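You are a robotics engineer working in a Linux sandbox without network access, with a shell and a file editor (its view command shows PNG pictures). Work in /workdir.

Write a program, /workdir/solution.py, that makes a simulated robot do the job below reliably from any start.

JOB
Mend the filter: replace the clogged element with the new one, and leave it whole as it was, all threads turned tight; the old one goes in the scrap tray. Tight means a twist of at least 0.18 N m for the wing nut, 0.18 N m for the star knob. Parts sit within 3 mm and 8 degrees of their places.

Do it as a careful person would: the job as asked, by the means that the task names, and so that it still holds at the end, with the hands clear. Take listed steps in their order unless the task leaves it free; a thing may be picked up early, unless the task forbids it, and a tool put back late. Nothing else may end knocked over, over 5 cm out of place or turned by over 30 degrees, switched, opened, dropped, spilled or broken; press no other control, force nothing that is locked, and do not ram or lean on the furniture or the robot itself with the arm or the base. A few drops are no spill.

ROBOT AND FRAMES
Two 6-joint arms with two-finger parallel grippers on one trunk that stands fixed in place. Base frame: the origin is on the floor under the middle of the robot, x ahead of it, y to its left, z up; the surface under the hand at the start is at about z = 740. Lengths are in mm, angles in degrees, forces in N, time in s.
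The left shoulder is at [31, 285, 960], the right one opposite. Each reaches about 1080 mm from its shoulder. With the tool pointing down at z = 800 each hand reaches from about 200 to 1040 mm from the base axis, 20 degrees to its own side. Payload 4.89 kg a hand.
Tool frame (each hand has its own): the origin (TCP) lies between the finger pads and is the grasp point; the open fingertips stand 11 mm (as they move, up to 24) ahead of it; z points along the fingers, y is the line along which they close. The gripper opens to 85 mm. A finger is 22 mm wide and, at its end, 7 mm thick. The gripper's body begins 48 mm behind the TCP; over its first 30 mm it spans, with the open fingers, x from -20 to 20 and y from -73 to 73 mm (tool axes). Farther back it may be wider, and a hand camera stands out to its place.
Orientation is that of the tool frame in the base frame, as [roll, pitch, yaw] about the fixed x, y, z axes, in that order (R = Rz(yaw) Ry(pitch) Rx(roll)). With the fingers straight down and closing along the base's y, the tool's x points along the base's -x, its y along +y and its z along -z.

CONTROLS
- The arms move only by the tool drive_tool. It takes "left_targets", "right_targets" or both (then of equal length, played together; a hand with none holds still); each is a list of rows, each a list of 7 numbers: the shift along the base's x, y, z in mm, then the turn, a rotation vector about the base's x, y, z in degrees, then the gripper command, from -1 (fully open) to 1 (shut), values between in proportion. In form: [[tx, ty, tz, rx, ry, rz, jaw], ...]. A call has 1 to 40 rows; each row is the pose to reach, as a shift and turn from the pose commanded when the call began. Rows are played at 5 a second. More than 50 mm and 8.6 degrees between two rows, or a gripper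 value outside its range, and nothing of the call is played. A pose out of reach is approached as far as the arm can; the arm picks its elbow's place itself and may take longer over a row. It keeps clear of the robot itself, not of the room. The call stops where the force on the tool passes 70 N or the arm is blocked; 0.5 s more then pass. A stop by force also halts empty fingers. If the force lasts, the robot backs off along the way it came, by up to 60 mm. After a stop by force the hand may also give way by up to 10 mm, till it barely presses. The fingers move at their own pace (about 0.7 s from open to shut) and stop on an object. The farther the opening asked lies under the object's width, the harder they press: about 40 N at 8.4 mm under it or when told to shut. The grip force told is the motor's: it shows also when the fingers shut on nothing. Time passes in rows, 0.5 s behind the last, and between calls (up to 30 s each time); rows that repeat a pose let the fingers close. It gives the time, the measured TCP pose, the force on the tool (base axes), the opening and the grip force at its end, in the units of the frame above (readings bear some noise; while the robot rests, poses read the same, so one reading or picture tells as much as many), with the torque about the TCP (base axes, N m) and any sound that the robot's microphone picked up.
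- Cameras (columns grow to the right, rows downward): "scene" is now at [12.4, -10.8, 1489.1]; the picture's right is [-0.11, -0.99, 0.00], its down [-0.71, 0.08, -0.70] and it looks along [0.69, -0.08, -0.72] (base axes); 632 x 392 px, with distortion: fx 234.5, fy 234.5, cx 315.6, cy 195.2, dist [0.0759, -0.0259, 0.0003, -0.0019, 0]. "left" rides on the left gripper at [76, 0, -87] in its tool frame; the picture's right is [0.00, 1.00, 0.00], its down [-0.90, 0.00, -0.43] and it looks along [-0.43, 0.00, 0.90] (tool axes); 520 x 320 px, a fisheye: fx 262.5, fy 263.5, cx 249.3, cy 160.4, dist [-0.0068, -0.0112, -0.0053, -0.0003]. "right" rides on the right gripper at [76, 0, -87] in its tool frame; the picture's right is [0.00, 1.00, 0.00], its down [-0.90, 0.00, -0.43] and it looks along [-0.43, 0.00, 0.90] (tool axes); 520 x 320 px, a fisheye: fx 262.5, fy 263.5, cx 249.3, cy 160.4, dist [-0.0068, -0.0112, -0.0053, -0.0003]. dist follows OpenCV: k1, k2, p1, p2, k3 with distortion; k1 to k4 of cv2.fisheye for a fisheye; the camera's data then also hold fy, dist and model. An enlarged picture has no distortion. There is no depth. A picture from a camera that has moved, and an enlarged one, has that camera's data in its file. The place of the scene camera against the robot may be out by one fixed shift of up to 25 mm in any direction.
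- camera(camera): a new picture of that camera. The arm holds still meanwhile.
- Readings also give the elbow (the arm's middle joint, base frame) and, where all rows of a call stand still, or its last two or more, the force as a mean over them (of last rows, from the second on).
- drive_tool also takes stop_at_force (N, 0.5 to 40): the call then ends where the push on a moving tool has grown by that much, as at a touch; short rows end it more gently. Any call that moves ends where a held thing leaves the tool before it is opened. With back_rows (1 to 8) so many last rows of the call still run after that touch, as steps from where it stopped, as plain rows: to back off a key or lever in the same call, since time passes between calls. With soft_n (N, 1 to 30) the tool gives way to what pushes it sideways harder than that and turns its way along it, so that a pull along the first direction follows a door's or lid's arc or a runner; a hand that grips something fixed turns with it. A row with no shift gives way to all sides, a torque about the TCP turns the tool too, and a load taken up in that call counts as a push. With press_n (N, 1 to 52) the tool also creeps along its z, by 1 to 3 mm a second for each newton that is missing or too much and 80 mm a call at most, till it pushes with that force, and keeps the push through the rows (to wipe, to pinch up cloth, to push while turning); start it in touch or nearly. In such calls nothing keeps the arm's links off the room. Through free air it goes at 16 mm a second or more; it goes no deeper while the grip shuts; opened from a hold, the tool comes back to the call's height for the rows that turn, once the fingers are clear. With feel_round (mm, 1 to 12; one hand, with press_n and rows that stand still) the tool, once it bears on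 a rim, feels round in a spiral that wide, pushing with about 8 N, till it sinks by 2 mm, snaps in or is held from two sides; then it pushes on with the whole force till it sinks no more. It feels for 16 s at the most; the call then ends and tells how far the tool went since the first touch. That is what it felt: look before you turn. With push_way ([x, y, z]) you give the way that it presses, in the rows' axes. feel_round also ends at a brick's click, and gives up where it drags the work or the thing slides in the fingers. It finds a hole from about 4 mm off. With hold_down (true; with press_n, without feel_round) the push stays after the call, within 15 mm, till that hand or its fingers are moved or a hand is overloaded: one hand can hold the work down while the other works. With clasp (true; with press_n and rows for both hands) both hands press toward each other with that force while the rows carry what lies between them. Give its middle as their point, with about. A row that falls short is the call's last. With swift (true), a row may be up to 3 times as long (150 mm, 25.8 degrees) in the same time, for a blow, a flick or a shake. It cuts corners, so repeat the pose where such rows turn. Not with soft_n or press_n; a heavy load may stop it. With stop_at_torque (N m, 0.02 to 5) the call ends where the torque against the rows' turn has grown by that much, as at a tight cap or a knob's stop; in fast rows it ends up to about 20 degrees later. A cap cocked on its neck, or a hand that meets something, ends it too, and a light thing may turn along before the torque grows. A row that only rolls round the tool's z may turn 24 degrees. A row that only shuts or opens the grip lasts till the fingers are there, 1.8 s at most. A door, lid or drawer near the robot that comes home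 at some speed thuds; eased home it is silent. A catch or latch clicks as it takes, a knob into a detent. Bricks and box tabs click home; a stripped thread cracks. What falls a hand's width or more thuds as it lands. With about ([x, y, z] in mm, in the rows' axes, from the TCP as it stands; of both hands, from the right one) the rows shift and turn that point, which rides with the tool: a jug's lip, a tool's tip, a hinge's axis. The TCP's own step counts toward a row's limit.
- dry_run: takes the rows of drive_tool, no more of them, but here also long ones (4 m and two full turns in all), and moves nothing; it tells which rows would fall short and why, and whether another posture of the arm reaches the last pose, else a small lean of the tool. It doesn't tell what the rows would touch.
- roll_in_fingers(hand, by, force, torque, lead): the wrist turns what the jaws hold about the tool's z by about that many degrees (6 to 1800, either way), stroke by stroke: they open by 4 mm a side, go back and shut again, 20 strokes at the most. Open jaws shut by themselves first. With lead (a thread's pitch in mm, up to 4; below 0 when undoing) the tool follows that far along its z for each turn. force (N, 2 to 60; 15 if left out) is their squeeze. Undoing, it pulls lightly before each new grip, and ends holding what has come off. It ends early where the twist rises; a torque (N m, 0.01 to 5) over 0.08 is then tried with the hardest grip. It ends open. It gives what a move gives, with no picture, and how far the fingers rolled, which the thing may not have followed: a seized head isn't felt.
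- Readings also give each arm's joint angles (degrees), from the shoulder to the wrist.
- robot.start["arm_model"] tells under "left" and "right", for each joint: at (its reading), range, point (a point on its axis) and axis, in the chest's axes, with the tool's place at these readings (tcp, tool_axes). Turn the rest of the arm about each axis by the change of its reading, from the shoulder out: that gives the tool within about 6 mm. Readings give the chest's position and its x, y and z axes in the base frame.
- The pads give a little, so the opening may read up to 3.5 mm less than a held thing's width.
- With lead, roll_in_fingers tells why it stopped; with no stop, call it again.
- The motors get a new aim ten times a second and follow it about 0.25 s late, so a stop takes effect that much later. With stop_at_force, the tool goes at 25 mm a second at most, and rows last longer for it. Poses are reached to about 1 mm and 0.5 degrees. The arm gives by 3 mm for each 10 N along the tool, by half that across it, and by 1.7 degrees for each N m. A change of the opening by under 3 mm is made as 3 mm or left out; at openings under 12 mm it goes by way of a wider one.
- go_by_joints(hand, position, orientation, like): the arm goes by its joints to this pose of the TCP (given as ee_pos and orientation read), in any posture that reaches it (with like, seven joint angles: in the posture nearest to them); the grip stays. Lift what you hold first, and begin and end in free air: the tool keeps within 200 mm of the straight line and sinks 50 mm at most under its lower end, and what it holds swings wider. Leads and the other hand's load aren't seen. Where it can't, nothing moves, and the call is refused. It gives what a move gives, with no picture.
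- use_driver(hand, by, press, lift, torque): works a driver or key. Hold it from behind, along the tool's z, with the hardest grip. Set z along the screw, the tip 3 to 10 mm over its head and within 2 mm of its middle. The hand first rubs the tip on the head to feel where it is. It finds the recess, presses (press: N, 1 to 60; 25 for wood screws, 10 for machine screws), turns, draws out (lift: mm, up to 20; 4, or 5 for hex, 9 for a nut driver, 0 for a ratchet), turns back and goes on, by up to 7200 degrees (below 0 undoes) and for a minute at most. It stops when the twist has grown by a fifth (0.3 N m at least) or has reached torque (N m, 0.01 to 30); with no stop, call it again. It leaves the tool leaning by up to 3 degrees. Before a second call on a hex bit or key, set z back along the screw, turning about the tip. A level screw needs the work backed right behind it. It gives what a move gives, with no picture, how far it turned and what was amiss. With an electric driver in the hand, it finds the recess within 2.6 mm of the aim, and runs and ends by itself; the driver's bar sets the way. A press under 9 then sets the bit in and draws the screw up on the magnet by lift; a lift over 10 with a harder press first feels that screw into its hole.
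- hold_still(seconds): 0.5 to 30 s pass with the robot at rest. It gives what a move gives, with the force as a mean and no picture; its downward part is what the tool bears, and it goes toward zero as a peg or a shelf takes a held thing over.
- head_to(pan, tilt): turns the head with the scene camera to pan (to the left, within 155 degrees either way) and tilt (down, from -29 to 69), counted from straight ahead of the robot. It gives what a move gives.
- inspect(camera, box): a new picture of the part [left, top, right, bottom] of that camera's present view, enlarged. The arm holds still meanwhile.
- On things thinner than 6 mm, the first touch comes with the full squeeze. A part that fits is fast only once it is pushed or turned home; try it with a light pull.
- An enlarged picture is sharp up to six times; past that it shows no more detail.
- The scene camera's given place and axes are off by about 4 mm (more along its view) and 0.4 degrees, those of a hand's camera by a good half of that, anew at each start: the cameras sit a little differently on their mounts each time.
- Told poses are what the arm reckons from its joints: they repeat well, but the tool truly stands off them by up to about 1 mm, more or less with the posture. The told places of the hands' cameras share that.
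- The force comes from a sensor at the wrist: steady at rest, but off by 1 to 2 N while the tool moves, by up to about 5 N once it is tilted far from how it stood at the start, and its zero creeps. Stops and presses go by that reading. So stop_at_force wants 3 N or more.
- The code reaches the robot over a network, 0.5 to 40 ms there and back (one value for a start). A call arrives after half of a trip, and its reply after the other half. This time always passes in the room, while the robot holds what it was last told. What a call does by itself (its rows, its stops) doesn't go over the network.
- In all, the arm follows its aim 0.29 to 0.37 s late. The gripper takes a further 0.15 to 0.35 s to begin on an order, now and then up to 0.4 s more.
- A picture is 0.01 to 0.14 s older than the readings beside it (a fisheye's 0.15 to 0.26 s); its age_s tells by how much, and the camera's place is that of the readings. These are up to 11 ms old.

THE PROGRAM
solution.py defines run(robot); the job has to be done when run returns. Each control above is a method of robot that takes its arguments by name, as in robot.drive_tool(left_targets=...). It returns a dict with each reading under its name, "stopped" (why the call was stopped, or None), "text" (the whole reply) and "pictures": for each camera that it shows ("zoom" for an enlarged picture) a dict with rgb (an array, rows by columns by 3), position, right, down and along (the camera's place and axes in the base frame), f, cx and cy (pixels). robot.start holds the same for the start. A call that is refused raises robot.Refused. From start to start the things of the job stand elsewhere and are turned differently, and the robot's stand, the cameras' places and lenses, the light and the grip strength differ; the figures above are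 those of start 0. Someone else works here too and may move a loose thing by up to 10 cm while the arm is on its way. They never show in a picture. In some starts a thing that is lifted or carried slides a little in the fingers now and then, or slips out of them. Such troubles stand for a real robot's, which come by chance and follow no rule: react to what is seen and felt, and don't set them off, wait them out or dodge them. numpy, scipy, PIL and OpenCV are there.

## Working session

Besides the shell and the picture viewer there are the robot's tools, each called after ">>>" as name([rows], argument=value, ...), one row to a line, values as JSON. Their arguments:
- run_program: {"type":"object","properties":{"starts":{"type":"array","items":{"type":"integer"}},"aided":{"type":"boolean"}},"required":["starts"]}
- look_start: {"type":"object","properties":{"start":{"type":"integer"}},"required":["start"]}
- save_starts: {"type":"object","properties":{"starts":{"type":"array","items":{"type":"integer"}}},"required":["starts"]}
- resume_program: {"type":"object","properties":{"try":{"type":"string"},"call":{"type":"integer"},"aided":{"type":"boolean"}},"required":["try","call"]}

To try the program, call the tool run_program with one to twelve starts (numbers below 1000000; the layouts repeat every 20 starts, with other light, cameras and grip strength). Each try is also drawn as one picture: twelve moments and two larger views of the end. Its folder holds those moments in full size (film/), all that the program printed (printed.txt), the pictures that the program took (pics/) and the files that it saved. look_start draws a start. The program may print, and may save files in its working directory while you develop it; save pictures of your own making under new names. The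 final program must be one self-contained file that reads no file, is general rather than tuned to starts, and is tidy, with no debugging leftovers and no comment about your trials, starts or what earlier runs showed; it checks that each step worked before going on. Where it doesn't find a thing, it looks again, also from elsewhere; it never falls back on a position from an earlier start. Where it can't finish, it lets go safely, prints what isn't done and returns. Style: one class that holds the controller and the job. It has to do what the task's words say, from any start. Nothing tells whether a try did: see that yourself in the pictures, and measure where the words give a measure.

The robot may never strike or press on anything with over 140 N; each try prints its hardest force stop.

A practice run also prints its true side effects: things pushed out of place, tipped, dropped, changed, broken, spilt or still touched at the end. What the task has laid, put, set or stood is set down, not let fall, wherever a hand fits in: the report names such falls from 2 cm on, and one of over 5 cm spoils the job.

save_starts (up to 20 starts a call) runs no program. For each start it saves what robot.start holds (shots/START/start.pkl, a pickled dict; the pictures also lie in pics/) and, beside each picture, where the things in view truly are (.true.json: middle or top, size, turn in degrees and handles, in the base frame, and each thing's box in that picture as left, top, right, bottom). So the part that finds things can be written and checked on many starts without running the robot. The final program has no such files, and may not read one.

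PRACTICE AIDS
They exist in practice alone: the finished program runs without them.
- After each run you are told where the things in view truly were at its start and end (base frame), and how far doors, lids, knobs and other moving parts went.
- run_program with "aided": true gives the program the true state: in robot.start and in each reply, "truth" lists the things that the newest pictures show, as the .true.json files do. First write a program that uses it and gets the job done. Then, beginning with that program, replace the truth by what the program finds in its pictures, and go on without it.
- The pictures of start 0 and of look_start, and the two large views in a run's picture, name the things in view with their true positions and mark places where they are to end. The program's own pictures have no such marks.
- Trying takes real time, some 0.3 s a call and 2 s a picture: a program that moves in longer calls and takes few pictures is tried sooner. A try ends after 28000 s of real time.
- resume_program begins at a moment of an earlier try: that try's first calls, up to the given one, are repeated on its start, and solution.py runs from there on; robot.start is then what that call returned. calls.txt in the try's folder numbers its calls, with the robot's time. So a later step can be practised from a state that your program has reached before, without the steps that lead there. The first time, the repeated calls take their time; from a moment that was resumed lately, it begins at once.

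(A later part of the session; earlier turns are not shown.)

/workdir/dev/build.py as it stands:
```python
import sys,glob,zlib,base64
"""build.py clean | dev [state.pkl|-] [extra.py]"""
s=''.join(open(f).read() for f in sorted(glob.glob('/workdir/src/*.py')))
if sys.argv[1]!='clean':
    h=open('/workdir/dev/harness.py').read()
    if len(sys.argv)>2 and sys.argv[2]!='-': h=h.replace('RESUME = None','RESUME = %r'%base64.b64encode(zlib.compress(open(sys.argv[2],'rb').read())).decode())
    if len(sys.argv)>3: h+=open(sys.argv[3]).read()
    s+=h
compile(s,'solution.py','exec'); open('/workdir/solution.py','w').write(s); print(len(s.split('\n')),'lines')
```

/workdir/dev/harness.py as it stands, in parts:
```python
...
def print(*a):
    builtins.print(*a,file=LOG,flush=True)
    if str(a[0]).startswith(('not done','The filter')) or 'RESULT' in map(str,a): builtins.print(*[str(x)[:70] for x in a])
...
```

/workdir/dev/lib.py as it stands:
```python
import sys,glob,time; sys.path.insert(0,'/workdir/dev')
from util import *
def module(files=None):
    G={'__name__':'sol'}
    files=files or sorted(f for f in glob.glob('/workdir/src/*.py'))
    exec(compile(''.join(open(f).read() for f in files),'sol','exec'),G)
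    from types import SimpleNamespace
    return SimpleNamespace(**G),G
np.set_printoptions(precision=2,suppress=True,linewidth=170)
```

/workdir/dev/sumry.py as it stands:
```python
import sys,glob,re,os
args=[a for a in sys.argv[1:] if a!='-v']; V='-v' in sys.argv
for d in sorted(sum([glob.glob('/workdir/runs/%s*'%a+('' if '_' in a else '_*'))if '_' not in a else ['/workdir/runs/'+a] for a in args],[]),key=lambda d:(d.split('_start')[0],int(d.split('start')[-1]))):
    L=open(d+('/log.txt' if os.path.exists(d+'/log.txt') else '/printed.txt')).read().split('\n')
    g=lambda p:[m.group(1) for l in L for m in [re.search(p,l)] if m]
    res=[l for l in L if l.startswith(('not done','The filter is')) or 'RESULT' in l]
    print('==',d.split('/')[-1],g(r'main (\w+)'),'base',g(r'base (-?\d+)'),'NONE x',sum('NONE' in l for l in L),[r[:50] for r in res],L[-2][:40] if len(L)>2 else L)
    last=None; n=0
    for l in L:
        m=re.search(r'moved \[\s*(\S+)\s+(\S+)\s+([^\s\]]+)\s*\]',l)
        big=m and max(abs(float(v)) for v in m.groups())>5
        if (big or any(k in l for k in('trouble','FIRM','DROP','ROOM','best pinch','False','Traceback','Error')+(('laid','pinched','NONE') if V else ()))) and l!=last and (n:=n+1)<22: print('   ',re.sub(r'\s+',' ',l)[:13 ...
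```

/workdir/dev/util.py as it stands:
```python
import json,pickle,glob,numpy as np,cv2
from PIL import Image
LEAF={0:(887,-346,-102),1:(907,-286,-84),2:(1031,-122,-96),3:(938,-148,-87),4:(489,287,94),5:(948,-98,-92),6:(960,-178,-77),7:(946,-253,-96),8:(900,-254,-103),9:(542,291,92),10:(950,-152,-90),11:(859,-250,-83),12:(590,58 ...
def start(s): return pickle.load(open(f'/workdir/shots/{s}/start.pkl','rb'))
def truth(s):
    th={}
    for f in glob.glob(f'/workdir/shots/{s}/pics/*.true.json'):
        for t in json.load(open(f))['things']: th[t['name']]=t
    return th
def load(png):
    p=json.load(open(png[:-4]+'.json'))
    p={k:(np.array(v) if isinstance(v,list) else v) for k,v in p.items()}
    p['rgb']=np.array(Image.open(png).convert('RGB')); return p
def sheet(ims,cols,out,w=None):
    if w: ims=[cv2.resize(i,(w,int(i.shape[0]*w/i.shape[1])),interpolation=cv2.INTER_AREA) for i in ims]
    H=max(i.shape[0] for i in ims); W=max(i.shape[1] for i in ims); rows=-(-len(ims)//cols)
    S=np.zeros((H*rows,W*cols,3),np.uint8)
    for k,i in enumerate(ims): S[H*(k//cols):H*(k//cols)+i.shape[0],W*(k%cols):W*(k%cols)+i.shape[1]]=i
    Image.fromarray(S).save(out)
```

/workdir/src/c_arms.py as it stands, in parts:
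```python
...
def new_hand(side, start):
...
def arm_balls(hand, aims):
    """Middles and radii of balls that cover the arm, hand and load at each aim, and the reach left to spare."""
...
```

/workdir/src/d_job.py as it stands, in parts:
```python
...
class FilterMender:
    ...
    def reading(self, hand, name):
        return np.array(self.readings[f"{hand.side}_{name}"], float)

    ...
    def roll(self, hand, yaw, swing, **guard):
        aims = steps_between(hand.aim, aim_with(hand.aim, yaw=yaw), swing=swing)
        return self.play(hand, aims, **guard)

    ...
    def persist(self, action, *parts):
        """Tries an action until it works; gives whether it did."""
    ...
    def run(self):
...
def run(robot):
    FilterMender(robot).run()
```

>>> run_program(starts=[11,13,16,17,5,6,8,10,15,18,19], aided=true)

```text
start 11: the program ran to its end; ended at 1058 s after 622 calls; force stops 0; side effects: none; picture: runs/045_start11/film.png
truly, at the start (base frame, mm): new element middle [549.0, -233.0, 772.0], turned -99.0 degrees; filter hood middle [620.0, 20.0, 843.0], turned -90.0 degrees; star knob middle [620.0, 20.0, 919.0], turned -90.0 degrees; scrap top [700.0, 380.0, 744.0], turned -90.0 degrees; scrap tray middle [700.0, 380.0, 755.0], turned -90.0 degrees; leaflet middle [859.0, -250.0, 873.0], turned -83.0 degrees
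truly, at the end (base frame, mm): filter hood middle [621.0, 20.0, 843.0], turned -90.0 degrees; star knob middle [620.0, 20.0, 919.0], turned -72.0 degrees; clogged element middle [702.0, 381.0, 776.0], turned -94.0 degrees; scrap top [700.0, 380.0, 744.0], turned -90.0 degrees
The filter is mended.

start 13: the program ran to its end; ended at 1152 s after 657 calls; force stops 0; side effects: none; picture: runs/045_start13/film.png
truly, at the start (base frame, mm): new element middle [821.0, -87.0, 772.0], turned 157.0 degrees; filter hood middle [720.0, 20.0, 843.0], turned -90.0 degrees; star knob middle [720.0, 20.0, 919.0], turned -90.0 degrees; scrap top [800.0, 380.0, 744.0], turned -90.0 degrees
truly, at the end (base frame, mm): filter hood middle [721.0, 20.0, 843.0], turned -90.0 degrees; star knob middle [720.0, 20.0, 919.0], turned -68.0 degrees; clogged element middle [800.0, 377.0, 776.0], turned -90.0 degrees; scrap top [800.0, 380.0, 744.0], turned -90.0 degrees
The filter is mended.

start 16: the program ran to its end; ended at 1180 s after 672 calls; force stops 0; side effects: none; picture: runs/045_start16/film.png
truly, at the start (base frame, mm): new element middle [749.0, -325.0, 772.0], turned -105.0 degrees; filter hood middle [620.0, 20.0, 843.0], turned -90.0 degrees; star knob middle [620.0, 20.0, 919.0], turned -90.0 degrees; scrap top [700.0, 380.0, 744.0], turned -90.0 degrees
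truly, at the end (base frame, mm): filter hood middle [620.0, 20.0, 843.0], turned -90.0 degrees; star knob middle [620.0, 20.0, 919.0], turned -67.0 degrees; clogged element middle [698.0, 379.0, 776.0], turned -90.0 degrees; scrap top [700.0, 380.0, 744.0], turned -90.0 degrees
The filter is mended.

start 17: the program ran to its end; ended at 966 s after 608 calls; force stops 0; side effects: none; picture: runs/045_start17/film.png
truly, at the start (base frame, mm): new element middle [729.0, -375.0, 772.0], turned -63.0 degrees; filter hood middle [720.0, -80.0, 843.0], turned -90.0 degrees; star knob middle [720.0, -80.0, 919.0], turned -90.0 degrees; scrap top [800.0, 280.0, 744.0], turned -90.0 degrees
truly, at the end (base frame, mm): filter hood middle [719.0, -79.0, 843.0], turned -90.0 degrees; star knob middle [720.0, -80.0, 919.0], turned -16.0 degrees; clogged element middle [799.0, 282.0, 776.0], turned -91.0 degrees; scrap top [800.0, 280.0, 744.0], turned -90.0 degrees
The filter is mended.

start 5: the program ran to its end; ended at 1126 s after 645 calls; force stops 0; side effects: none; picture: runs/045_start5/film.png
truly, at the start (base frame, mm): new element middle [627.0, -263.0, 772.0], turned -169.0 degrees; filter hood middle [670.0, 20.0, 843.0], turned -90.0 degrees; star knob middle [670.0, 20.0, 919.0], turned -90.0 degrees; scrap top [750.0, 380.0, 744.0], turned -90.0 degrees
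truly, at the end (base frame, mm): filter hood middle [670.0, 20.0, 843.0], turned -90.0 degrees; star knob middle [670.0, 20.0, 919.0], turned -71.0 degrees; clogged element middle [747.0, 376.0, 776.0], turned -89.0 degrees; scrap top [750.0, 380.0, 744.0], turned -90.0 degrees
The filter is mended.

start 6: the program ran to its end; ended at 977 s after 612 calls; force stops 0; side effects: none; picture: runs/045_start6/film.png
truly, at the start (base frame, mm): new element middle [727.0, -138.0, 772.0], turned -59.0 degrees; filter hood middle [670.0, 20.0, 843.0], turned -90.0 degrees; star knob middle [670.0, 20.0, 919.0], turned -90.0 degrees; scrap top [750.0, 380.0, 744.0], turned -90.0 degrees; scrap tray middle [750.0, 380.0, 755.0], turned -90.0 degrees
truly, at the end (base frame, mm): filter hood middle [670.0, 21.0, 843.0], turned -90.0 degrees; star knob middle [670.0, 20.0, 919.0], turned -69.0 degrees; clogged element middle [751.0, 365.0, 776.0], turned -90.0 degrees; scrap top [750.0, 380.0, 744.0], turned -90.0 degrees
The filter is mended.

start 8: the program ran to its end; ended at 947 s after 582 calls; force stops 0; side effects: none; picture: runs/045_start8/film.png
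truly, at the start (base frame, mm): new element middle [585.0, -451.0, 772.0], turned 20.0 degrees; filter hood middle [620.0, -130.0, 843.0], turned -90.0 degrees; star knob middle [620.0, -130.0, 919.0], turned -90.0 degrees; scrap top [700.0, 230.0, 744.0], turned -90.0 degrees; scrap tray middle [700.0, 230.0, 755.0], turned -90.0 degrees
truly, at the end (base frame, mm): filter hood middle [620.0, -130.0, 843.0], turned -90.0 degrees; star knob middle [620.0, -130.0, 919.0], turned -10.0 degrees; clogged element middle [699.0, 228.0, 776.0], turned 180.0 degrees; scrap top [700.0, 230.0, 744.0], turned -90.0 degrees
The filter is mended.

start 10: the program ran to its end; ended at 1077 s after 645 calls; force stops 0; side effects: none; picture: runs/045_start10/film.png
truly, at the start (base frame, mm): new element middle [678.0, -368.0, 772.0], turned -105.0 degrees; filter hood middle [620.0, 20.0, 843.0], turned -90.0 degrees; star knob middle [620.0, 20.0, 919.0], turned -90.0 degrees; scrap top [700.0, 380.0, 744.0], turned -90.0 degrees
truly, at the end (base frame, mm): filter hood middle [620.0, 20.0, 843.0], turned -90.0 degrees; star knob middle [620.0, 20.0, 919.0], turned -74.0 degrees; clogged element middle [702.0, 379.0, 776.0], turned -90.0 degrees; scrap top [700.0, 380.0, 744.0], turned -90.0 degrees
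The filter is mended.

start 15: the program ran to its end; ended at 1067 s after 650 calls; force stops 0; side effects: none; picture: runs/045_start15/film.png
truly, at the start (base frame, mm): new element middle [640.0, -257.0, 772.0], turned 60.0 degrees; filter hood middle [620.0, -130.0, 843.0], turned -90.0 degrees; star knob middle [620.0, -130.0, 919.0], turned -90.0 degrees; scrap top [700.0, 230.0, 744.0], turned -90.0 degrees; leaflet middle [815.0, -346.0, 873.0], turned -92.0 degrees
truly, at the end (base frame, mm): filter hood middle [620.0, -131.0, 843.0], turned -91.0 degrees; star knob middle [620.0, -130.0, 919.0], turned -14.0 degrees; clogged element middle [698.0, 229.0, 776.0], turned -180.0 degrees; scrap top [700.0, 230.0, 744.0], turned -90.0 degrees
The filter is mended.

start 18: the program ran to its end; ended at 1109 s after 718 calls; force stops 0; side effects: none; picture: runs/045_start18/film.png
truly, at the start (base frame, mm): new element middle [835.0, 291.0, 772.0], turned 57.0 degrees; filter hood middle [830.0, 80.0, 843.0], turned 90.0 degrees; star knob middle [830.0, 80.0, 919.0], turned 90.0 degrees; scrap top [750.0, -280.0, 744.0], turned 90.0 degrees; leaflet middle [567.0, 328.0, 873.0], turned 80.0 degrees
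truly, at the end (base frame, mm): filter hood middle [830.0, 80.0, 843.0], turned 60.0 degrees; star knob middle [830.0, 80.0, 919.0], turned 165.0 degrees; clogged element middle [752.0, -276.0, 776.0], turned 90.0 degrees; scrap top [750.0, -280.0, 744.0], turned 90.0 degrees; leaflet middle [567.0, 328.0, 873.0], turned 80.0 degrees
The filter is mended.

start 19: the program ran to its end; ended at 946 s after 592 calls; force stops 0; side effects: none; picture: runs/045_start19/film.png
truly, at the start (base frame, mm): new element middle [654.0, -371.0, 772.0], turned 24.0 degrees; filter hood middle [670.0, 20.0, 843.0], turned -90.0 degrees; star knob middle [670.0, 20.0, 919.0], turned -90.0 degrees; scrap top [750.0, 380.0, 744.0], turned -90.0 degrees
truly, at the end (base frame, mm): filter hood middle [669.0, 20.0, 843.0], turned -89.0 degrees; star knob middle [670.0, 20.0, 919.0], turned -73.0 degrees; clogged element middle [746.0, 384.0, 776.0], turned -90.0 degrees; scrap top [750.0, 380.0, 744.0], turned -90.0 degrees
The filter is mended.
```

```bash
cd /workdir; python3 dev/sumry.py 045 | head -120
```

```text
== 045_start5 ['right'] base ['2'] NONE x 11 ['The filter is mended.'] [645 1126] END
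    trouble: the new element is not where it was
    [424 699] FIRM 20.8
    [569 965] FIRM 22.1
== 045_start6 ['right'] base ['-1'] NONE x 2 ['The filter is mended.'] [612 977] END
    trouble: stopped in row 4 (right hand): the held thing left the tool; the commanded pose is now the measured one
== 045_start8 ['right'] base ['0'] NONE x 3 ['The filter is mended.'] [582 947] END
== 045_start10 ['right'] base ['2'] NONE x 3 ['The filter is mended.'] [645 1077] END
    [386 575] FIRM 23.9
    [493 775] FIRM 25.2
    trouble: the hood does not go down on its place
== 045_start11 ['right'] base ['3'] NONE x 5 ['The filter is mended.'] [622 1058] END
    trouble: the wing nut is not where it was
== 045_start13 ['right'] base ['0'] NONE x 18 ['The filter is mended.'] [657 1152] END
    [327 499] FIRM 17.1
    trouble: the fingers met something on their way to the new element
    [438 729] FIRM 22.2
== 045_start15 ['right'] base ['1'] NONE x 8 ['The filter is mended.'] [650 1067] END
    [492 757] grip hood [0.41, 0.5] True moved [-11.84 -1.2 -3.35] tilt 6.2 foot [ 632.55 -132.69 936.66] err [ 3.77 -0.8 2.29] tilt 0
    [498 769] FIRM 39.4
    [501 770] grip hood [0.5, 0.6] True moved [10.28 -0.85 3.63] tilt 6.1 foot [ 608.77 -132.43 797.63] err [ 0.42 -2.21 -0.72] tilt 6
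    trouble: the hood does not go down on its place
== 045_start16 ['right'] base ['0'] NONE x 4 ['The filter is mended.'] [672 1180] END
    trouble: stopped in row 9 (right hand): the held thing left the tool; the commanded pose is now the measured one
    trouble: stopped in row 6 (right hand): the held thing left the tool; the commanded pose is now the measured one
    [331 547] FIRM 21.0
== 045_start17 ['right'] base ['1'] NONE x 10 ['The filter is mended.'] [608 966] END
== 045_start18 ['left'] base ['-177'] NONE x 9 ['The filter is mended.'] [718 1108] END
    [369 558] FIRM 26.6
    trouble: the wing nut is not where it was
== 045_start19 ['right'] base ['2'] NONE x 5 ['The filter is mended.'] [592 946] END
```

```bash
cd /workdir; for s in 13 10 15 5 18 16; do echo "== $s"; grep -B2 -A2 -E "FIRM" runs/045_start$s/log.txt | sed -E 's/ +/ /g' | cut -c1-150; done
```

```text
== 13
[316 479] STEP install new element
[323 491] match r new element [0.71] [819.33 -88.11 740. ] -0 t0 err [-1.67 -1.11 0. ] tilt 0
[327 499] FIRM 17.1
trouble: the fingers met something on their way to the new element
[334 503] match l star knob [0.73, 0.73] [551.31 -12.58 739.84] 1 t0 err [-0.71 -3.52 -0.16] tilt 0 dyaw -0
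--
[429 715] grasp r wing nut [546.35 119.13 765.69 -22.38 0. ] z 766.2 yaw -22 F [-0.6 0.9 0.4] Tz 0.01 w 16.0 g 34.5
[434 721] grip wing nut [0.66, 0.68] True moved [ 0. -0.17 0.46] tilt 0.1 foot [718.96 19.02 937.12] err [-2.04 -0. -0.88] tilt 0 dyaw -0
[438 729] FIRM 22.2
[440 731] touch True -0.1 z 893.6 yaw -0 F [ 0.1 -0.4 0.4] Tz -0.04 w 16.0 g 33.7
[441 731] grip wing nut [0.54, 0.54] True moved [-0.01 -0.03 -0.2 ] tilt 0.1 foot [717.97 19.57 867.13] err [-2.03 -0.44 0.13] tilt 0 dyaw -1
== 10
[377 562] grasp r wing nut [ 748.46 -132.36 764.2 -24.85 0. ] z 764.2 yaw -25 F [-0.3 0. 0.3] Tz 0.04 w 16.1 g 37.5
[382 568] grip wing nut [0.61, 0.64] True moved [ 0. 1.12 -1.56] tilt 0.2 foot [619.58 22.11 937.36] err [-1.42 2.07 -0.64] tilt 0 dyaw -0
[386 575] FIRM 23.9
[388 577] touch True +1.2 z 891.0 yaw -0 F [-0.8 -0.3 1.1] Tz 0.03 w 16.1 g 37.6
[389 577] grip wing nut [0.49, 0.57] True moved [-0.26 -0.21 0.78] tilt 0.4 foot [619.42 21.5 866.08] err [-0.55 1.44 -0.92] tilt 0 dyaw 0
--
[482 756] grasp r hood [551.49 209.11 874. 0. 0. ] z 874.0 yaw 0 F [-0.6 0.1 0.5] Tz 0.05 w 34.3 g 37.6
[487 762] grip hood [0.65, 0.5] True moved [-0. 2.01 0.17] tilt 0.1 foot [619.56 24.25 932.44] err [-0.33 1.25 -1.56] tilt 0
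[493 775] FIRM 25.2
[495 777] touch True +7.0 z 921.3 yaw -0 F [-1.6 -0.1 1.1] Tz 0.04 w 34.3 g 37.5
[496 777] grip hood [0.56, 0.63] True moved [-2.12 0.11 0.53] tilt 1.3 foot [622.46 20.67 785.11] err [ 0.08 1.22 -1.91] tilt 1
== 15
[487 750] grasp r hood [ 504.57 -330.65 875.2 0. 0. ] z 874.6 yaw 0 F [-0.3 1.1 1.1] Tz 0.0 w 34.8 g 38.8
[492 757] grip hood [0.41, 0.5] True moved [-11.84 -1.2 -3.35] tilt 6.2 foot [ 632.55 -132.69 936.66] err [ 3.77 -0.8 2.29] tilt 0
[498 769] FIRM 39.4
[500 770] touch True +20.3 z 932.1 yaw 0 F [-3.1 -0.5 -0.1] Tz 0.02 w 34.8 g 38.8
[501 770] grip hood [0.5, 0.6] True moved [10.28 -0.85 3.63] tilt 6.1 foot [ 608.77 -132.43 797.63] err [ 0.42 -2.21 -0.72] tilt 6
== 5
[415 685] grasp r wing nut [504.79 -9.5 765.67 -24.19 0. ] z 766.4 yaw -24 F [0.7 0. 0. ] Tz 0.0 w 16.0 g 37.9
[420 691] grip wing nut [0.63, 0.66] True moved [-0. 1.17 -0.08] tilt 0.2 foot [671.43 21.09 937.86] err [ 0.4 0.07 -0.14] tilt 0 dyaw 0
[424 699] FIRM 20.8
[426 700] touch True +0.3 z 893.8 yaw 0 F [ 0.2 -0.7 0.8] Tz 0.01 w 16.0 g 37.6
[427 700] grip wing nut [0.49, 0.49] True moved [ 0. -0.31 0.4 ] tilt 0.4 foot [671. 19.9 867.07] err [ 1.06 -0.05 0.06] tilt 0 dyaw 0
--
[560 951] grasp r star knob [ 700.65 -147.55 771. -0.31 0. ] z 770.7 yaw -0 F [ 0.7 -0.3 0.8] Tz -0.01 w 32.8 g 37.9
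[565 957] grip star knob [0.66, 0.71] True moved [-0.97 -0.41 0.85] tilt 0.4 foot [672.15 19.77 981.24] err [ 2.08 -0.27 -0.76] tilt 0 dyaw 0
[569 965] FIRM 22.1
[571 966] touch True -1.4 z 942.6 yaw -0 F [ 0.2 -1.1 1.8] Tz -0.02 w 32.8 g 37.6
[572 966] grip star knob [0.69, 0.68] True moved [0.01 0.46 0.11] tilt 0.3 foot [671.66 19.73 910.93] err [ 1.72 -0.29 -1.07] tilt 0 dyaw 0
== 18
[360 544] grasp l retaining plate [ 651.62 -134.06 775.1 -30. 0. ] z 774.9 yaw -30 F [ 0.5 -0.2 -0.1] Tz 0.06 w 21.7 g 38.2
[365 550] grip retaining plate [0.56, 0.58] True moved [-0. 0.16 -0.39] tilt 0.0 foot [830.52 79.61 933.89] err [-0.48 0.61 0.39] tilt 0
[369 558] FIRM 26.6
[371 560] touch True +0.2 z 873.7 yaw -30 F [0.3 0.2 0.2] Tz 0.01 w 21.7 g 37.7
[372 560] grip retaining plate [0.62, 0.6] True moved [-0. -0.42 -0.16] tilt 0.1 foot [830.26 78.81 839.44] err [-0.75 -0.18 -0.06] tilt 0
== 16
[320 529] grasp r retaining plate [411.55 19.78 776.08 13.94 0. ] z 776.1 yaw 14 F [ 0.1 -0.4 0.3] Tz 0.0 w 22.1 g 29.6
[325 534] grip retaining plate [0.61, 0.64] True moved [0. 1. 0.19] tilt 0.3 foot [449.4 21.23 889.78] err [-0.64 0.26 1.28] tilt 1
[331 547] FIRM 21.0
[333 548] touch True +2.3 z 778.1 yaw 14 F [ 0. 0. -0.4] Tz 0.0 w 21.6 g 30.0
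[334 548] grip retaining plate [0.66, 0.68] True moved [ 0.01 -0.19 1.69] tilt 0.4 foot [449.42 20.46 741.21] err [-0.53 0.4 0.71] tilt 0
```

```bash
cd /workdir && for d in runs/044_* runs/045_*; do echo "== $d"; grep -hE "screw" $d/log.txt | sed -E 's/ +/ /g; s/300d:-?0\.0[0-9] //g; s/ F \[.*//' | cut -c1-170; done
```

```text
== runs/044_start7
[102 153] unscrew -8N/1 -7N/5 -7N/4 -6N/5 -6N/4 -7N/4 -7N/4 -6N/4 -2N/4
[234 345] unscrew -6N/5 -8N/8 -7N/3 -7N/7 -8N/6 -7N/3 -8N/6 -7N/4 -8N/6 -7N/3 -7N/6 -7N/6 -2N/3
[501 824] screw 153d:0.02 -11N/8 180d:0.05 180d:0.03 180d:0.03 180d:0.03 180d:0.06 180d:0.04 180d:0.02 180d:0.03 180d:0.04 180d:0.03 180d:0.03 *26d:-0.06 8d:0.20 6d:0.16 
[622 1065] screw 151d:0.05 -7N/4 *208d:-0.18 8d:0.32 3d:0.31 3d:0.41 z 937.5 yaw -75
== runs/045_start10
[102 163] unscrew -7N/3 -6N/6 -6N/5 -6N/5 -6N/5 -6N/5 -9N/0 -6N/4 -1N/3
[236 356] unscrew -8N/0 -6N/5 -6N/4 -7N/4 -7N/4 -7N/4 -7N/4 -8N/4 -7N/4 -7N/4 -7N/4 -6N/4 -1N/3
[467 736] screw 141d:0.04 -8N/2 180d:0.04 180d:0.04 180d:0.07 180d:0.06 180d:0.03 180d:0.05 180d:0.04 180d:0.05 180d:0.03 180d:0.06 180d:0.04 *34d:0.01 8d:0.18 8d:0.17 8d
[624 1047] screw 142d:0.08 -9N/3 *220d:-0.15 8d:0.39 3d:0.37 3d:0.40 3d:0.59 z 936.0 yaw -77
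== runs/045_start11
[102 162] unscrew -9N/1 -6N/3 -9N/1 -10N/1 -9N/0 -9N/0 -9N/1 -9N/1 -0N/1
[236 359] unscrew -7N/4 -9N/1 -6N/4 -7N/5 -6N/5 -6N/4 -7N/5 -7N/4 -7N/8 -6N/5 -7N/8 -7N/5 -2N/3
[485 794] screw 140d:0.05 -9N/4 180d:0.03 180d:0.04 180d:0.04 180d:0.03 180d:0.04 180d:0.06 180d:0.04 180d:0.04 180d:0.04 180d:0.04 180d:0.03 *46d:-0.10 8d:0.13 8d:0.29 4
[601 1028] screw 141d:0.04 -8N/7 *221d:-0.16 8d:0.34 3d:0.35 3d:0.48 z 937.8 yaw -75
== runs/045_start13
[103 163] unscrew -8N/3 -5N/6 -7N/3 -9N/0 -5N/3 -6N/4 -8N/1 -7N/3 -1N/1
[237 360] unscrew -6N/5 -6N/5 -7N/4 -8N/7 -7N/5 -7N/8 -7N/7 -7N/8 -6N/5 -7N/8 -7N/8 -5N/8 -2N/4
[521 890] screw 147d:0.05 -7N/5 180d:0.02 180d:0.04 180d:-0.04 180d:0.00 180d:0.03 180d:0.02 180d:0.02 180d:0.01 180d:0.03 180d:0.00 180d:0.02 *27d:-0.04 8d:0.06 8d:0.12 
[635 1121] screw 145d:0.00 -5N/5 *218d:-0.20 8d:0.37 z 937.7 yaw -69
== runs/045_start15
[105 163] unscrew -7N/2 -7N/4 -8N/3 -7N/4 -7N/4 -6N/3 -6N/3 -6N/3 -1N/3
[237 355] unscrew -9N/1 -6N/4 -6N/3 -6N/4 -7N/4 -7N/4 -7N/4 -6N/4 -7N/4 -7N/5 -6N/5 -7N/4 -1N/3
[472 730] screw 150d:0.03 -9N/2 180d:0.05 180d:0.03 180d:0.02 180d:0.03 180d:0.01 180d:0.03 180d:0.02 180d:0.02 180d:0.03 180d:0.03 180d:0.02 *28d:-0.03 8d:0.14 8d:0.15 8
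[629 1036] screw 152d:0.04 -9N/5 *207d:-0.13 8d:0.31 3d:0.31 3d:0.35 3d:0.51 z 938.0 yaw -76
== runs/045_start16
[102 165] unscrew -7N/4 -6N/6 -7N/4 -4N/5 -7N/4 -7N/4 -7N/4 -6N/4 -0N/0
[236 362] unscrew -6N/5 -7N/5 -7N/5 -5N/5 -7N/5 -7N/5 -7N/5 -7N/8 -6N/4 -6N/7 -7N/5 -7N/7 -2N/3
[539 927] screw 141d:0.02 -9N/7 180d:0.02 180d:0.02 180d:0.03 180d:0.04 180d:0.04 180d:0.04 180d:0.03 180d:0.01 180d:0.03 180d:0.04 180d:0.04 *48d:-0.11 8d:0.20 6d:0.31 3
[651 1149] screw 142d:0.04 -9N/5 *222d:-0.20 8d:0.41 z 937.9 yaw -69
== runs/045_start17
[113 176] unscrew -8N/3 -6N/3 -6N/4 -7N/5 -6N/5 -7N/3 -6N/4 -6N/4 -1N/0
[247 368] unscrew -9N/1 -7N/4 -7N/3 -6N/3 -6N/3 -7N/3 -7N/3 -6N/3 -7N/3 -7N/3 -7N/3 -7N/3 -2N/3
[480 738] screw 151d:0.02 -8N/6 180d:0.02 180d:0.01 180d:0.00 180d:0.03 180d:0.01 180d:0.01 180d:0.02 180d:0.00 180d:0.02 180d:0.00 180d:0.02 *28d:-0.10 8d:0.15 7d:0.15 7
[586 936] screw 148d:0.01 -7N/3 *211d:-0.17 8d:0.26 3d:0.20 5d:0.37 z 937.2 yaw -77
== runs/045_start18
[108 169] unscrew -8N/2 -8N/0 -9N/1 -9N/0 -9N/1 -8N/1 -8N/0 -8N/0 -0N/0
[240 365] unscrew -8N/1 -4N/3 -8N/0 -8N/0 -8N/0 -8N/0 -8N/0 -8N/0 -8N/1 -8N/0 -8N/1 -8N/0 -1N/1
[505 808] screw 181d:0.08 -11N/0 180d:0.03 180d:0.07 180d:0.06 180d:0.02 180d:0.03 180d:0.07 180d:0.05 180d:0.06 180d:0.05 180d:0.06 *166d:-0.02 8d:0.10 6d:0.17 8d:0.19 7
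[700 1085] screw 181d:0.10 -8N/0 8d:0.06 8d:0.04 8d:0.08 8d:0.07 8d:0.08 8d:0.08 8d:0.07 8d:0.07 8d:0.05 8d:0.07 8d:0.09 8d:0.07 8d:0.07 8d:0.07 8d:0.07 8d:0.08 8d:0.07 8
== runs/045_start19
[102 159] unscrew -10N/1 -6N/2 -10N/1 -10N/0 -10N/1 -9N/1 -10N/1 -10N/1 -2N/1
[236 356] unscrew -7N/3 -9N/3 -5N/4 -5N/5 -6N/5 -5N/4 -6N/5 -5N/5 -5N/5 -6N/5 -8N/3 -6N/5 -2N/5
[466 721] screw 141d:0.02 -9N/4 180d:0.02 180d:0.02 180d:0.00 180d:0.01 180d:0.01 180d:0.02 180d:0.02 180d:-0.01 180d:0.01 180d:0.02 180d:0.00 *39d:-0.07 8d:0.10 8d:0.18 
[572 920] screw 142d:0.01 -4N/6 *219d:-0.22 8d:0.35 3d:0.32 3d:0.39 z 937.0 yaw -75
== runs/045_start5
[102 163] unscrew -5N/4 -7N/3 -9N/0 -6N/3 -6N/3 -6N/3 -10N/0 -9N/1 -0N/0
[234 363] unscrew -9N/0 -10N/4 -6N/2 -9N/1 -6N/3 -9N/2 -7N/2 -9N/0 -6N/2 -7N/2 -7N/2 -7N/2 -2N/2
[507 863] screw 138d:0.01 -9N/3 180d:0.02 180d:0.03 180d:0.03 180d:0.02 180d:0.05 180d:0.01 180d:0.02 180d:0.03 180d:0.01 180d:0.01 180d:0.02 *33d:-0.05 8d:0.12 8d:0.17 7
[624 1097] screw 142d:0.03 -8N/2 *220d:-0.19 8d:0.34 3d:0.42 z 937.3 yaw -73
== runs/045_start6
[100 155] unscrew -6N/3 -8N/3 -6N/3 -9N/1 -6N/3 -5N/3 -6N/3 -9N/2 -1N/1
[250 374] unscrew -8N/0 -9N/4 -12N/1 -8N/1 -7N/2 -12N/0 -9N/1 -9N/1 -9N/1 -8N/1 -9N/1 -12N/2 -1N/0
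[483 739] screw 142d:0.02 -8N/4 180d:0.01 180d:-0.01 180d:0.00 180d:0.00 180d:0.00 180d:-0.01 180d:0.00 180d:0.00 180d:0.00 180d:0.00 180d:-0.06 *35d:-0.05 8d:0.12 8d:0.1
[592 955] screw 143d:0.01 -7N/3 *218d:-0.19 8d:0.30 3d:0.39 z 937.5 yaw -70
== runs/045_start8
[102 163] unscrew -6N/3 -10N/1 -10N/0 -6N/5 -9N/1 -9N/0 -9N/0 -9N/1 -1N/0
[234 352] unscrew -7N/5 -8N/8 -8N/8 -8N/7 -8N/8 -8N/7 -8N/8 -9N/8 -8N/8 -8N/8 -9N/7 -8N/7 -3N/5
[457 727] screw 151d:0.04 -12N/9 180d:0.04 180d:0.04 180d:0.04 180d:0.03 180d:0.03 180d:0.00 180d:0.02 180d:0.03 180d:0.03 180d:0.03 180d:0.03 *36d:-0.14 8d:0.13 8d:0.32 
[561 918] screw 151d:0.04 -10N/5 *207d:-0.10 8d:0.29 3d:0.39 z 937.1 yaw -70
```

```bash
cd /workdir && awk '/STEP install new element/,/done: fit the new element/' runs/045_start13/log.txt | sed -E 's/ +/ /g' | cut -c1-150 | grep -v NONE; grep screw runs/045_start18/log.txt | tail -1 | sed -E 's/8d:0\.0[0-9] //g' | cut -c1-400; ls runs/045_start13/pics | awk -F_ '$1>=320 && $1<=345' | grep png | tr '\n' ' '
```

```text
[316 479] STEP install new element
[323 491] match r new element [0.71] [819.33 -88.11 740. ] -0 t0 err [-1.67 -1.11 0. ] tilt 0
[327 499] FIRM 17.1
trouble: the fingers met something on their way to the new element
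[334 503] match l star knob [0.73, 0.73] [551.31 -12.58 739.84] 1 t0 err [-0.71 -3.52 -0.16] tilt 0 dyaw -0
[338 503] match l hood [0.78, 0.4] [ 683.85 -182.35 739.8 ] -0 t0 err [-0.15 -5.35 -0.2 ] tilt 0
[339 503] match r wing nut [0.64, 0.62] [548.25 118.92 739.8 ] -22 t0 err [ 0.25 -1.08 -0.2 ] tilt 0 dyaw -0
[340 503] match r retaining plate [0.77, 0.77] [653.15 205.68 739.94] 2 t0 err [ 0.21 -2.39 0.44] tilt 0
[344 503] match l clogged element [0.72, 0.36] [802.92 374.4 739.8 ] -0 t0 err [ 2.92 -2.6 -4.2 ] tilt 0
[345 503] match r new element [0.7, 0.28] [760.47 -90.52 739.8 ] -0 t0 err [-1.53 -0.52 -0.2 ] tilt 0
[346 503] match r new element [0.69, 0.68] [760.46 -90.54 739.8 ] -0 t0 err [-1.54 -0.54 -0.2 ] tilt 0
[349 548] match r new element [0.7, 0.7] [760.19 -90.48 739.8 ] -0 t0 err [-1.81 -0.48 -0.2 ] tilt 0
[352 554] match r new element [0.73, 0.73] [760.46 -89.29 740.16] 1 t1 err [-1.75 0.08 0.15] tilt 0
[357 564] match r new element [0.74] [760.09 -90.92 740.16] -0 t0 err [-1.91 -0.92 0.16] tilt 0
[359 567] grasp r new element [762.47 -81.2 803.16 76.05 25. ] z 802.8 yaw 76 F [0.5 1. 0.9] Tz -0.02 w 57.1 g 33.9
[364 577] grip new element [0.49, 0.76] True moved [-2.43 1.45 -0.16] tilt 0.2 foot [716.07 21.26 932.4 ] err [-1.99 0.17 -0.6 ] tilt 0
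[370 590] touch True -0.7 z 842.6 yaw 121 F [0.6 0.8 0.9] Tz -0.05 w 57.1 g 33.6
[371 590] grip new element [0.64, 0.65] True moved [ 0.04 0.05 -0.08] tilt 0.2 foot [718.43 19.44 779.19] err [-1.63 -0.66 -0.81] tilt 0
[376 596] match r new element [0.71] [717.95 19.01 779.95] -0 t0 err [-2.05 -0.99 -0.05] tilt 0
done: fit the new element
[700 1085]   screw 181d:0.10 -8N/0 4d:0.08 300d:0.06 300d:0.07 300d:0.07 300d:0.06 300d:0.07 *178d:-0.12 8d:0.23 6d:0.38 3d:0.51 z 936.3 yaw -76 F [-0.6 -1.3  2.9] Tz 0.51 w 32.7 g 38.0
320_left.png 321_zoom.png 327_zoom.png 338_zoom.png 
```

```bash
cd /workdir && cat > dev/x_tight.py <<'EOF'
def EXTRA(m):
    orig=m.unscrew
    def probe(hand,part,zero):
        s0=m.reading(hand,'wrist_torque')[2]; T=[]
        for k in range(12):
            m.roll(hand,hand.aim[3]+2.5,8); T.append(round(float(m.reading(hand,'wrist_torque')[2]-s0),2))
        builtins.print('loosen',part.name,T)
        orig(hand,part,zero)
    m.unscrew=probe
    m.run()
    m.persist(m.remove,m.knob); m.persist(m.remove,m.hood); m.persist(m.remove,m.nut)
EOF
python3 dev/build.py dev - dev/x_tight.py
```

```text
1427 lines
```

>>> run_program(starts=[8,12], aided=true)

```text
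start 8: the program ran to its end; ended at 1284 s after 896 calls; force stops 0; side effects: none; picture: runs/046_start8/film.png
truly, at the start (base frame, mm): new element middle [585.0, -451.0, 772.0], turned 20.0 degrees; filter hood middle [620.0, -130.0, 843.0], turned -90.0 degrees; star knob middle [620.0, -130.0, 919.0], turned -90.0 degrees; scrap top [700.0, 230.0, 744.0], turned -90.0 degrees; scrap tray middle [700.0, 230.0, 755.0], turned -90.0 degrees
truly, at the end (base frame, mm): new element middle [621.0, -129.0, 812.0], turned 20.0 degrees; retaining plate middle [620.0, -130.0, 849.0], turned -135.0 degrees; filter hood middle [552.0, 58.0, 803.0], turned -89.0 degrees; wing nut middle [521.0, -303.0, 750.0], turned 158.0 degrees; star knob middle [650.0, -298.0, 753.0], turned 59.0 degrees; clogged element middle [699.0, 228.0, 776.0], turned 180.0 degrees; scrap top [700.0, 230.0, 744.0], turned -90.0 degrees; leaflet middle [900.0, -254.0, 873.0], turned -103.0 degrees
loosen star knob [-0.06, -0.05, -0.07, -0.06, -0.06, -0.05, -0.05, -0.06, -0.06, -0.06, -0.06, -0.05]
loosen wing nut [-0.11, -0.09, -0.08, -0.09, -0.08, -0.14, -0.13, -0.14, -0.12, -0.14, -0.29, -0.35]
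The filter is mended.
loosen star knob [-0.47, -0.36, -0.24, -0.2, -0.16, -0.26, -0.13, -0.19, -0.19, -0.2, -0.2, -0.21]
loosen wing nut [-0.13, -0.09, -0.09, -0.1, -0.11, -0.15, -0.12, -0.14, -0.15, -0.17, -0.3, -0.32]

start 12: the program ran to its end; ended at 1326 s after 916 calls; force stops 0; side effects: none; picture: runs/046_start12/film.png
truly, at the start (base frame, mm): new element middle [673.0, 204.0, 772.0], turned -8.0 degrees; filter hood middle [830.0, 180.0, 843.0], turned 90.0 degrees; star knob middle [830.0, 180.0, 919.0], turned 90.0 degrees; scrap top [750.0, -180.0, 744.0], turned 90.0 degrees; scrap tray middle [750.0, -180.0, 755.0], turned 90.0 degrees
truly, at the end (base frame, mm): new element middle [830.0, 180.0, 812.0], turned -69.0 degrees; retaining plate middle [829.0, 180.0, 849.0], turned 90.0 degrees; filter hood middle [603.0, 139.0, 803.0], turned 165.0 degrees; wing nut middle [802.0, 13.0, 750.0], turned 154.0 degrees; star knob middle [800.0, 347.0, 753.0], turned -60.0 degrees; clogged element middle [746.0, -182.0, 776.0], turned 105.0 degrees; scrap top [750.0, -180.0, 744.0], turned 90.0 degrees; scrap tray middle [750.0, -180.0, 755.0], turned 90.0 degrees
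loosen star knob [0.03, 0.06, 0.04, 0.07, 0.05, 0.06, 0.06, 0.06, 0.06, 0.06, 0.05, 0.05]
loosen wing nut [-0.09, -0.09, -0.07, -0.08, -0.09, -0.12, -0.13, -0.12, -0.1, -0.11, -0.24, -0.35]
The filter is mended.
loosen star knob [-0.33, -0.29, -0.31, -0.23, -0.21, -0.15, -0.12, -0.15, -0.13, -0.14, -0.13, -0.14]
loosen wing nut [-0.1, -0.09, -0.09, -0.08, -0.09, -0.08, -0.1, -0.11, -0.11, -0.11, -0.21, -0.35]
```

```bash
cd /workdir && sed -i 's/for k in range(12):/for k in range(26 if part is m.nut else 4):/' dev/x_tight.py && python3 dev/build.py dev - dev/x_tight.py
```

```text
1427 lines
```

>>> run_program(starts=[14,1], aided=true)

```text
start 14: the program ran to its end; ended at 2356 s after 1389 calls; force stops 0; side effects: none; picture: runs/047_start14/film.png
truly, at the start (base frame, mm): new element middle [792.0, 276.0, 772.0], turned -162.0 degrees; filter hood middle [830.0, 80.0, 843.0], turned 90.0 degrees; star knob middle [830.0, 80.0, 919.0], turned 90.0 degrees; scrap top [750.0, -280.0, 744.0], turned 90.0 degrees; leaflet middle [523.0, 209.0, 873.0], turned 85.0 degrees
truly, at the end (base frame, mm): new element middle [831.0, 80.0, 812.0], turned -162.0 degrees; retaining plate middle [830.0, 80.0, 849.0], turned 120.0 degrees; filter hood middle [945.0, 279.0, 803.0], turned 91.0 degrees; wing nut middle [702.0, -72.0, 750.0], turned -23.0 degrees; star knob middle [801.0, 247.0, 753.0], turned 165.0 degrees; clogged element middle [753.0, -274.0, 776.0], turned 89.0 degrees; scrap top [750.0, -280.0, 744.0], turned 90.0 degrees; scrap tray middle [750.0, -280.0, 755.0], turned 90.0 degrees; leaflet middle [523.0, 209.0, 873.0], turned 85.0 degrees
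loosen star knob [-0.02, -0.03, -0.05, -0.04]
loosen wing nut [-0.12, -0.07, -0.08, -0.09, -0.11, -0.11, -0.12, -0.13, -0.12, -0.15, -0.28, -0.32, -0.36, -0.3, -0.28, -0.24, -0.18, -0.17, -0.13, -0.13, -0.08, -0.07, -0.04, -0.06, -0.07, -0.07]
not done: fit the hood; fit the star knob; see that the clogged elemen
loosen wing nut [-0.05, -0.04, -0.05, -0.06, -0.06, -0.09, -0.05, -0.08, -0.05, -0.1, -0.21, -0.33, -0.23, -0.24, -0.14, -0.12, -0.07, -0.01, -0.01, -0.01, -0.02, -0.02, -0.02, -0.02, -0.02, -0.01]

start 1: the program ran to its end; ended at 1319 s after 927 calls; force stops 0; side effects: none; picture: runs/047_start1/film.png
truly, at the start (base frame, mm): new element middle [634.0, -236.0, 772.0], turned -144.0 degrees; filter hood middle [620.0, -80.0, 843.0], turned -90.0 degrees; star knob middle [620.0, -80.0, 919.0], turned -90.0 degrees; scrap top [700.0, 280.0, 744.0], turned -90.0 degrees
truly, at the end (base frame, mm): new element middle [620.0, -80.0, 812.0], turned -145.0 degrees; retaining plate middle [621.0, -80.0, 849.0], turned -89.0 degrees; filter hood middle [552.0, 108.0, 803.0], turned -90.0 degrees; wing nut middle [519.0, -253.0, 750.0], turned 158.0 degrees; star knob middle [649.0, -247.0, 753.0], turned 60.0 degrees; clogged element middle [693.0, 280.0, 776.0], turned 151.0 degrees; scrap top [700.0, 280.0, 744.0], turned -90.0 degrees; leaflet middle [907.0, -286.0, 873.0], turned -84.0 degrees
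loosen star knob [0.05, 0.04, 0.03, 0.03]
loosen wing nut [-0.06, -0.07, -0.04, -0.08, -0.07, -0.13, -0.13, -0.13, -0.13, -0.1, -0.3, -0.33, -0.31, -0.28, -0.26, -0.2, -0.17, -0.14, -0.08, -0.1, -0.05, -0.02, -0.01, -0.03, -0.02, -0.02]
The filter is mended.
loosen star knob [-0.42, -0.43, -0.33, -0.28]
loosen wing nut [-0.06, -0.04, -0.04, -0.04, -0.06, -0.08, -0.09, -0.09, -0.14, -0.25, -0.23, -0.22, -0.16, -0.1, -0.06, -0.02, 0.01, -0.04, -0.02, 0.0, -0.01, 0.0, -0.01, -0.02, -0.03, -0.02]
```

```bash
cd /workdir; python3 dev/sumry.py 047_start14; awk '/STEP remove hood/,/done: take the hood/' runs/047_start14/log.txt | sed -E 's/ +/ /g' | cut -c1-150 | tail -5; awk '/STEP install hood/,/STEP withdraw/' runs/047_start14/log.txt | sed -E 's/ +/ /g' | cut -c1-150 | grep -E "hood|trouble|ROOM" | head -24; for d in runs/047_* runs/046_* runs/045_start1[0135]; do grep -h " screw" $d/log.txt | head -1 | sed -E 's/.*\*/*/; s/ z .*//'; done
```

```text
== 047_start14 ['left'] base ['-178'] NONE x 203 ['not done: fit the hood; fit the star knob; see tha'] [1389 2356] END
    [305 384] FIRM 27.3
    [307 385] grip wing nut [] False moved [0. 0. 0.] tilt 0.5 foot [699.7 189.32 748.7 ] err [-0.29 0.41 8.7 ] tilt 0 dyaw 3
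    trouble: the wing nut has left the hand
    trouble: the hood seems to be out of reach
[1377 2337] grip wing nut [0.62, 0.63] True moved [-0. -0.13 -0.56] tilt 0.3 foot [700.8 -72.8 889.46] err [-1.25 0.2 -0.54] tilt 0 dyaw -0
[1383 2350] touch True +0.3 z 764.6 yaw -0 F [-0.1 0.3 0.4] Tz 0.02 w 15.9 g 28.5
[1384 2350] grip wing nut [0.6, 0.63] True moved [-0. 0.01 -0.28] tilt 0.3 foot [700.9 -72.29 739.84] err [-1.15 -0.29 -0.16] tilt 0 dyaw -0
[1389 2356] match l wing nut [0.69] [701.77 -72.09 739.3 ] -23 t0 err [-0.23 -0.09 -0.7 ] tilt 0 dyaw -0
[1389 2356] END
[580 849] STEP install hood
[582 849] match l hood [0.8, 0.33] [943.3 278.98 739.3 ] -0 t0 err [-1.7 -0.02 -0.7 ] tilt 0
trouble: the hood seems to be out of reach
[584 849] match l hood [0.8, 0.33] [943.3 279. 739.3] -0 t0 err [-1.7 0. -0.7] tilt 0
[585 849] match l hood [0.79, 0.36] [943.25 278.94 739.3 ] -0 t0 err [-1.75 -0.06 -0.7 ] tilt 0
[586 849] match l hood [0.26, 0.33] NONE [ 753.83 -191.93 739.3 ] 
[588 849] match r hood [0.25, 0.27] NONE [ 333.83 -287.93 739.3 ] 
[589 849] match r hood [0.13, 0.42] NONE [ 353.83 -455.93 739.3 ] 
[590 849] match r hood [0.14, 0.23] NONE [533.83 4.07 739.3 ] 
[594 874] match l hood [0.77, 0.35] [944.86 279.65 739.3 ] -0 t0 err [-0.14 0.65 -0.7 ] tilt 0
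[595 874] match l hood [0.19, 0.28] NONE [885.83 276.07 739.3 ] 
[596 874] match l hood [0.27, 0.31] NONE [777.83 148.07 739.3 ] 
[600 884] match l hood [0.82, 0.38] [944.75 281.4 739.3 ] -0 t0 err [-0.25 2.4 -0.7 ] tilt 0
[601 884] match l hood [0.21, 0.18] NONE [789.83 212.07 739.3 ] 
[602 884] match l hood [0.26, 0.29] NONE [605.83 280.07 739.3 ] 
[606 893] match l hood [0.16, 0.24] NONE [853.83 276.07 739.3 ] 
[607 893] match l hood [0.24, 0.17] NONE [705.83 -83.93 739.3 ] 
[608 893] match l hood [0.12, 0.24] NONE [557.83 636.07 739.3 ] 
[616 906] match l hood [0.16, 0.23] NONE [869.83 304.07 739.3 ] 
[617 906] match l hood [0.79, 0.33] [945.55 281.07 739.3 ] -0 t0 err [ 0.55 2.07 -0.7 ] tilt 0
trouble: the hood seems to be out of reach
[619 906] match l hood [0.16, 0.25] NONE [869.83 304.07 739.3 ] 
[620 906] match l hood [0.78, 0.33] [945.55 281.07 739.3 ] -0 t0 err [ 0.55 2.07 -0.7 ] tilt 0
[621 906] match l hood [0.21, 0.29] NONE [ 721.83 -191.93 739.3 ] 
*23d:-0.01 8d:0.07 8d:0.12 8d:0.18 7d:0.27 4d:0.32 3d:0.44
*170d:-0.04 8d:0.07 2d:0.10 8d:0.11 8d:0.08 8d:0.25 5d:0.34 3d:0.46
*6d:-0.02 8d:0.12 8d:0.19 7d:0.31 3d:0.34 3d:0.42
*28d:-0.03 8d:0.14 8d:0.18 7d:0.30 3d:0.37 3d:0.40
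*34d:0.01 8d:0.18 8d:0.17 8d:0.28 5d:0.35 3d:0.42
*46d:-0.10 8d:0.13 8d:0.29 4d:0.34 3d:0.42
*27d:-0.04 8d:0.06 8d:0.12 8d:0.20 6d:0.29 3d:0.36 3d:0.44
*28d:-0.03 8d:0.14 8d:0.15 8d:0.29 4d:0.34 3d:0.40
```

```bash
cd /workdir && grep -E "hood" runs/047_start14/log.txt | grep -v NONE | sed -E 's/ +/ /g' | cut -c1-150 | head -12; grep -B6 -A3 "has left the hand" runs/047_start14/log.txt | sed -E 's/ +/ /g' | cut -c1-150; cat > /tmp/t.py <<'EOF'
import sys; sys.path.insert(0,'/workdir/dev')
from lib import *
import pickle
S,G=module()
st=pickle.load(open('/workdir/shots/14/start.pkl','rb'))
h=S.new_hand('left',st)
for z in (875,956,1026):
  for yaw,lean in ((0,0),(0,-12),(0,-25),(-20,-25)):
    print(z,yaw,lean,S.arm_balls(h,np.array([[945,279,z,yaw,lean]],float))[2])
EOF
python3 /tmp/t.py
```

```text
[125 180] STEP remove hood
[128 182] match l hood [0.7] [830.39 79.91 778.96] -0 t0 err [ 0.39 -0.09 -1.04] tilt 0
[134 193] grasp l hood [826.39 79.91 914.46 0. -12. ] z 914.7 yaw 0 F [-0.4 0.5 -0.1] Tz -0.02 w 34.3 g 28.7
[139 207] grip hood [0.71, 0.72] True moved [0.98 1.13 4.46] tilt 0.3 foot [945.83 281.05 885. ] err [-0.28 0.37 -1. ] tilt 0
[146 220] grip hood [0.73, 0.73] True moved [ 0.02 -0.06 0.08] tilt 0.3 foot [944.83 278.69 738.72] err [-0.28 0.02 -1.28] tilt 0
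[151 225] match l hood [0.72] [945.06 279.43 739.3 ] -0 t0 err [ 0.06 0.43 -0.7 ] tilt 0
done: take the hood off
[321 408] match l hood [0.77, 0.34] [944.43 280.32 739.3 ] -0 t0 err [-0.57 1.32 -0.7 ] tilt 0
[580 849] STEP install hood
[582 849] match l hood [0.8, 0.33] [943.3 278.98 739.3 ] -0 t0 err [-1.7 -0.02 -0.7 ] tilt 0
trouble: the hood seems to be out of reach
[584 849] match l hood [0.8, 0.33] [943.3 279. 739.3] -0 t0 err [-1.7 0. -0.7] tilt 0
[160 238] grasp l wing nut [829.7 79.99 885.35 -89.89 0. ] z 885.3 yaw -90 F [ 1.4 0.3 -0.2] Tz 0.04 w 15.9 g 29.2
[292 362] unscrew -8N/1 -8N/1 -8N/0 -11N/1 -8N/0 -11N/1 -5N/4 -8N/1 -8N/1 -11N/1 -8N/1 -11N/1 -0N/0
[299 372] grip wing nut [0.6, 0.56] True moved [-0. 0.55 0.55] tilt 0.0 foot [699.33 189.76 888.91] err [-0.67 -0.24 -0.09] tilt 0 dyaw -0
[305 384] FIRM 27.3
[307 385] touch True +9.3 z 774.9 yaw 15 F [-0.9 0.3 0.7] Tz 0.0 w 4.1 g 25.5
[307 385] grip wing nut [] False moved [0. 0. 0.] tilt 0.5 foot [699.7 189.32 748.7 ] err [-0.29 0.41 8.7 ] tilt 0 dyaw 3
trouble: the wing nut has left the hand
[313 390] match l star knob [0.66, 0.66] [701.65 -72.61 739.3 ] -1 t0 err [ 0.65 1.39 -0.7 ] tilt 0 dyaw 0
[315 390] match r hood [0.23, 0.42] NONE [741.83 180.07 739.3 ] 
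[316 390] match r hood [0.22, 0.36] NONE [857.83 500.07 739.3 ] 
875 0 0 [7.38]
875 0 -12 [59.44]
875 0 -25 [109.58]
875 -20 -25 [109.72]
956 0 0 [-12.34]
956 0 -12 [41.14]
956 0 -25 [94.39]
956 -20 -25 [94.24]
1026 0 0 [-35.28]
1026 0 -12 [18.95]
1026 0 -25 [74.29]
1026 -20 -25 [73.9]
```

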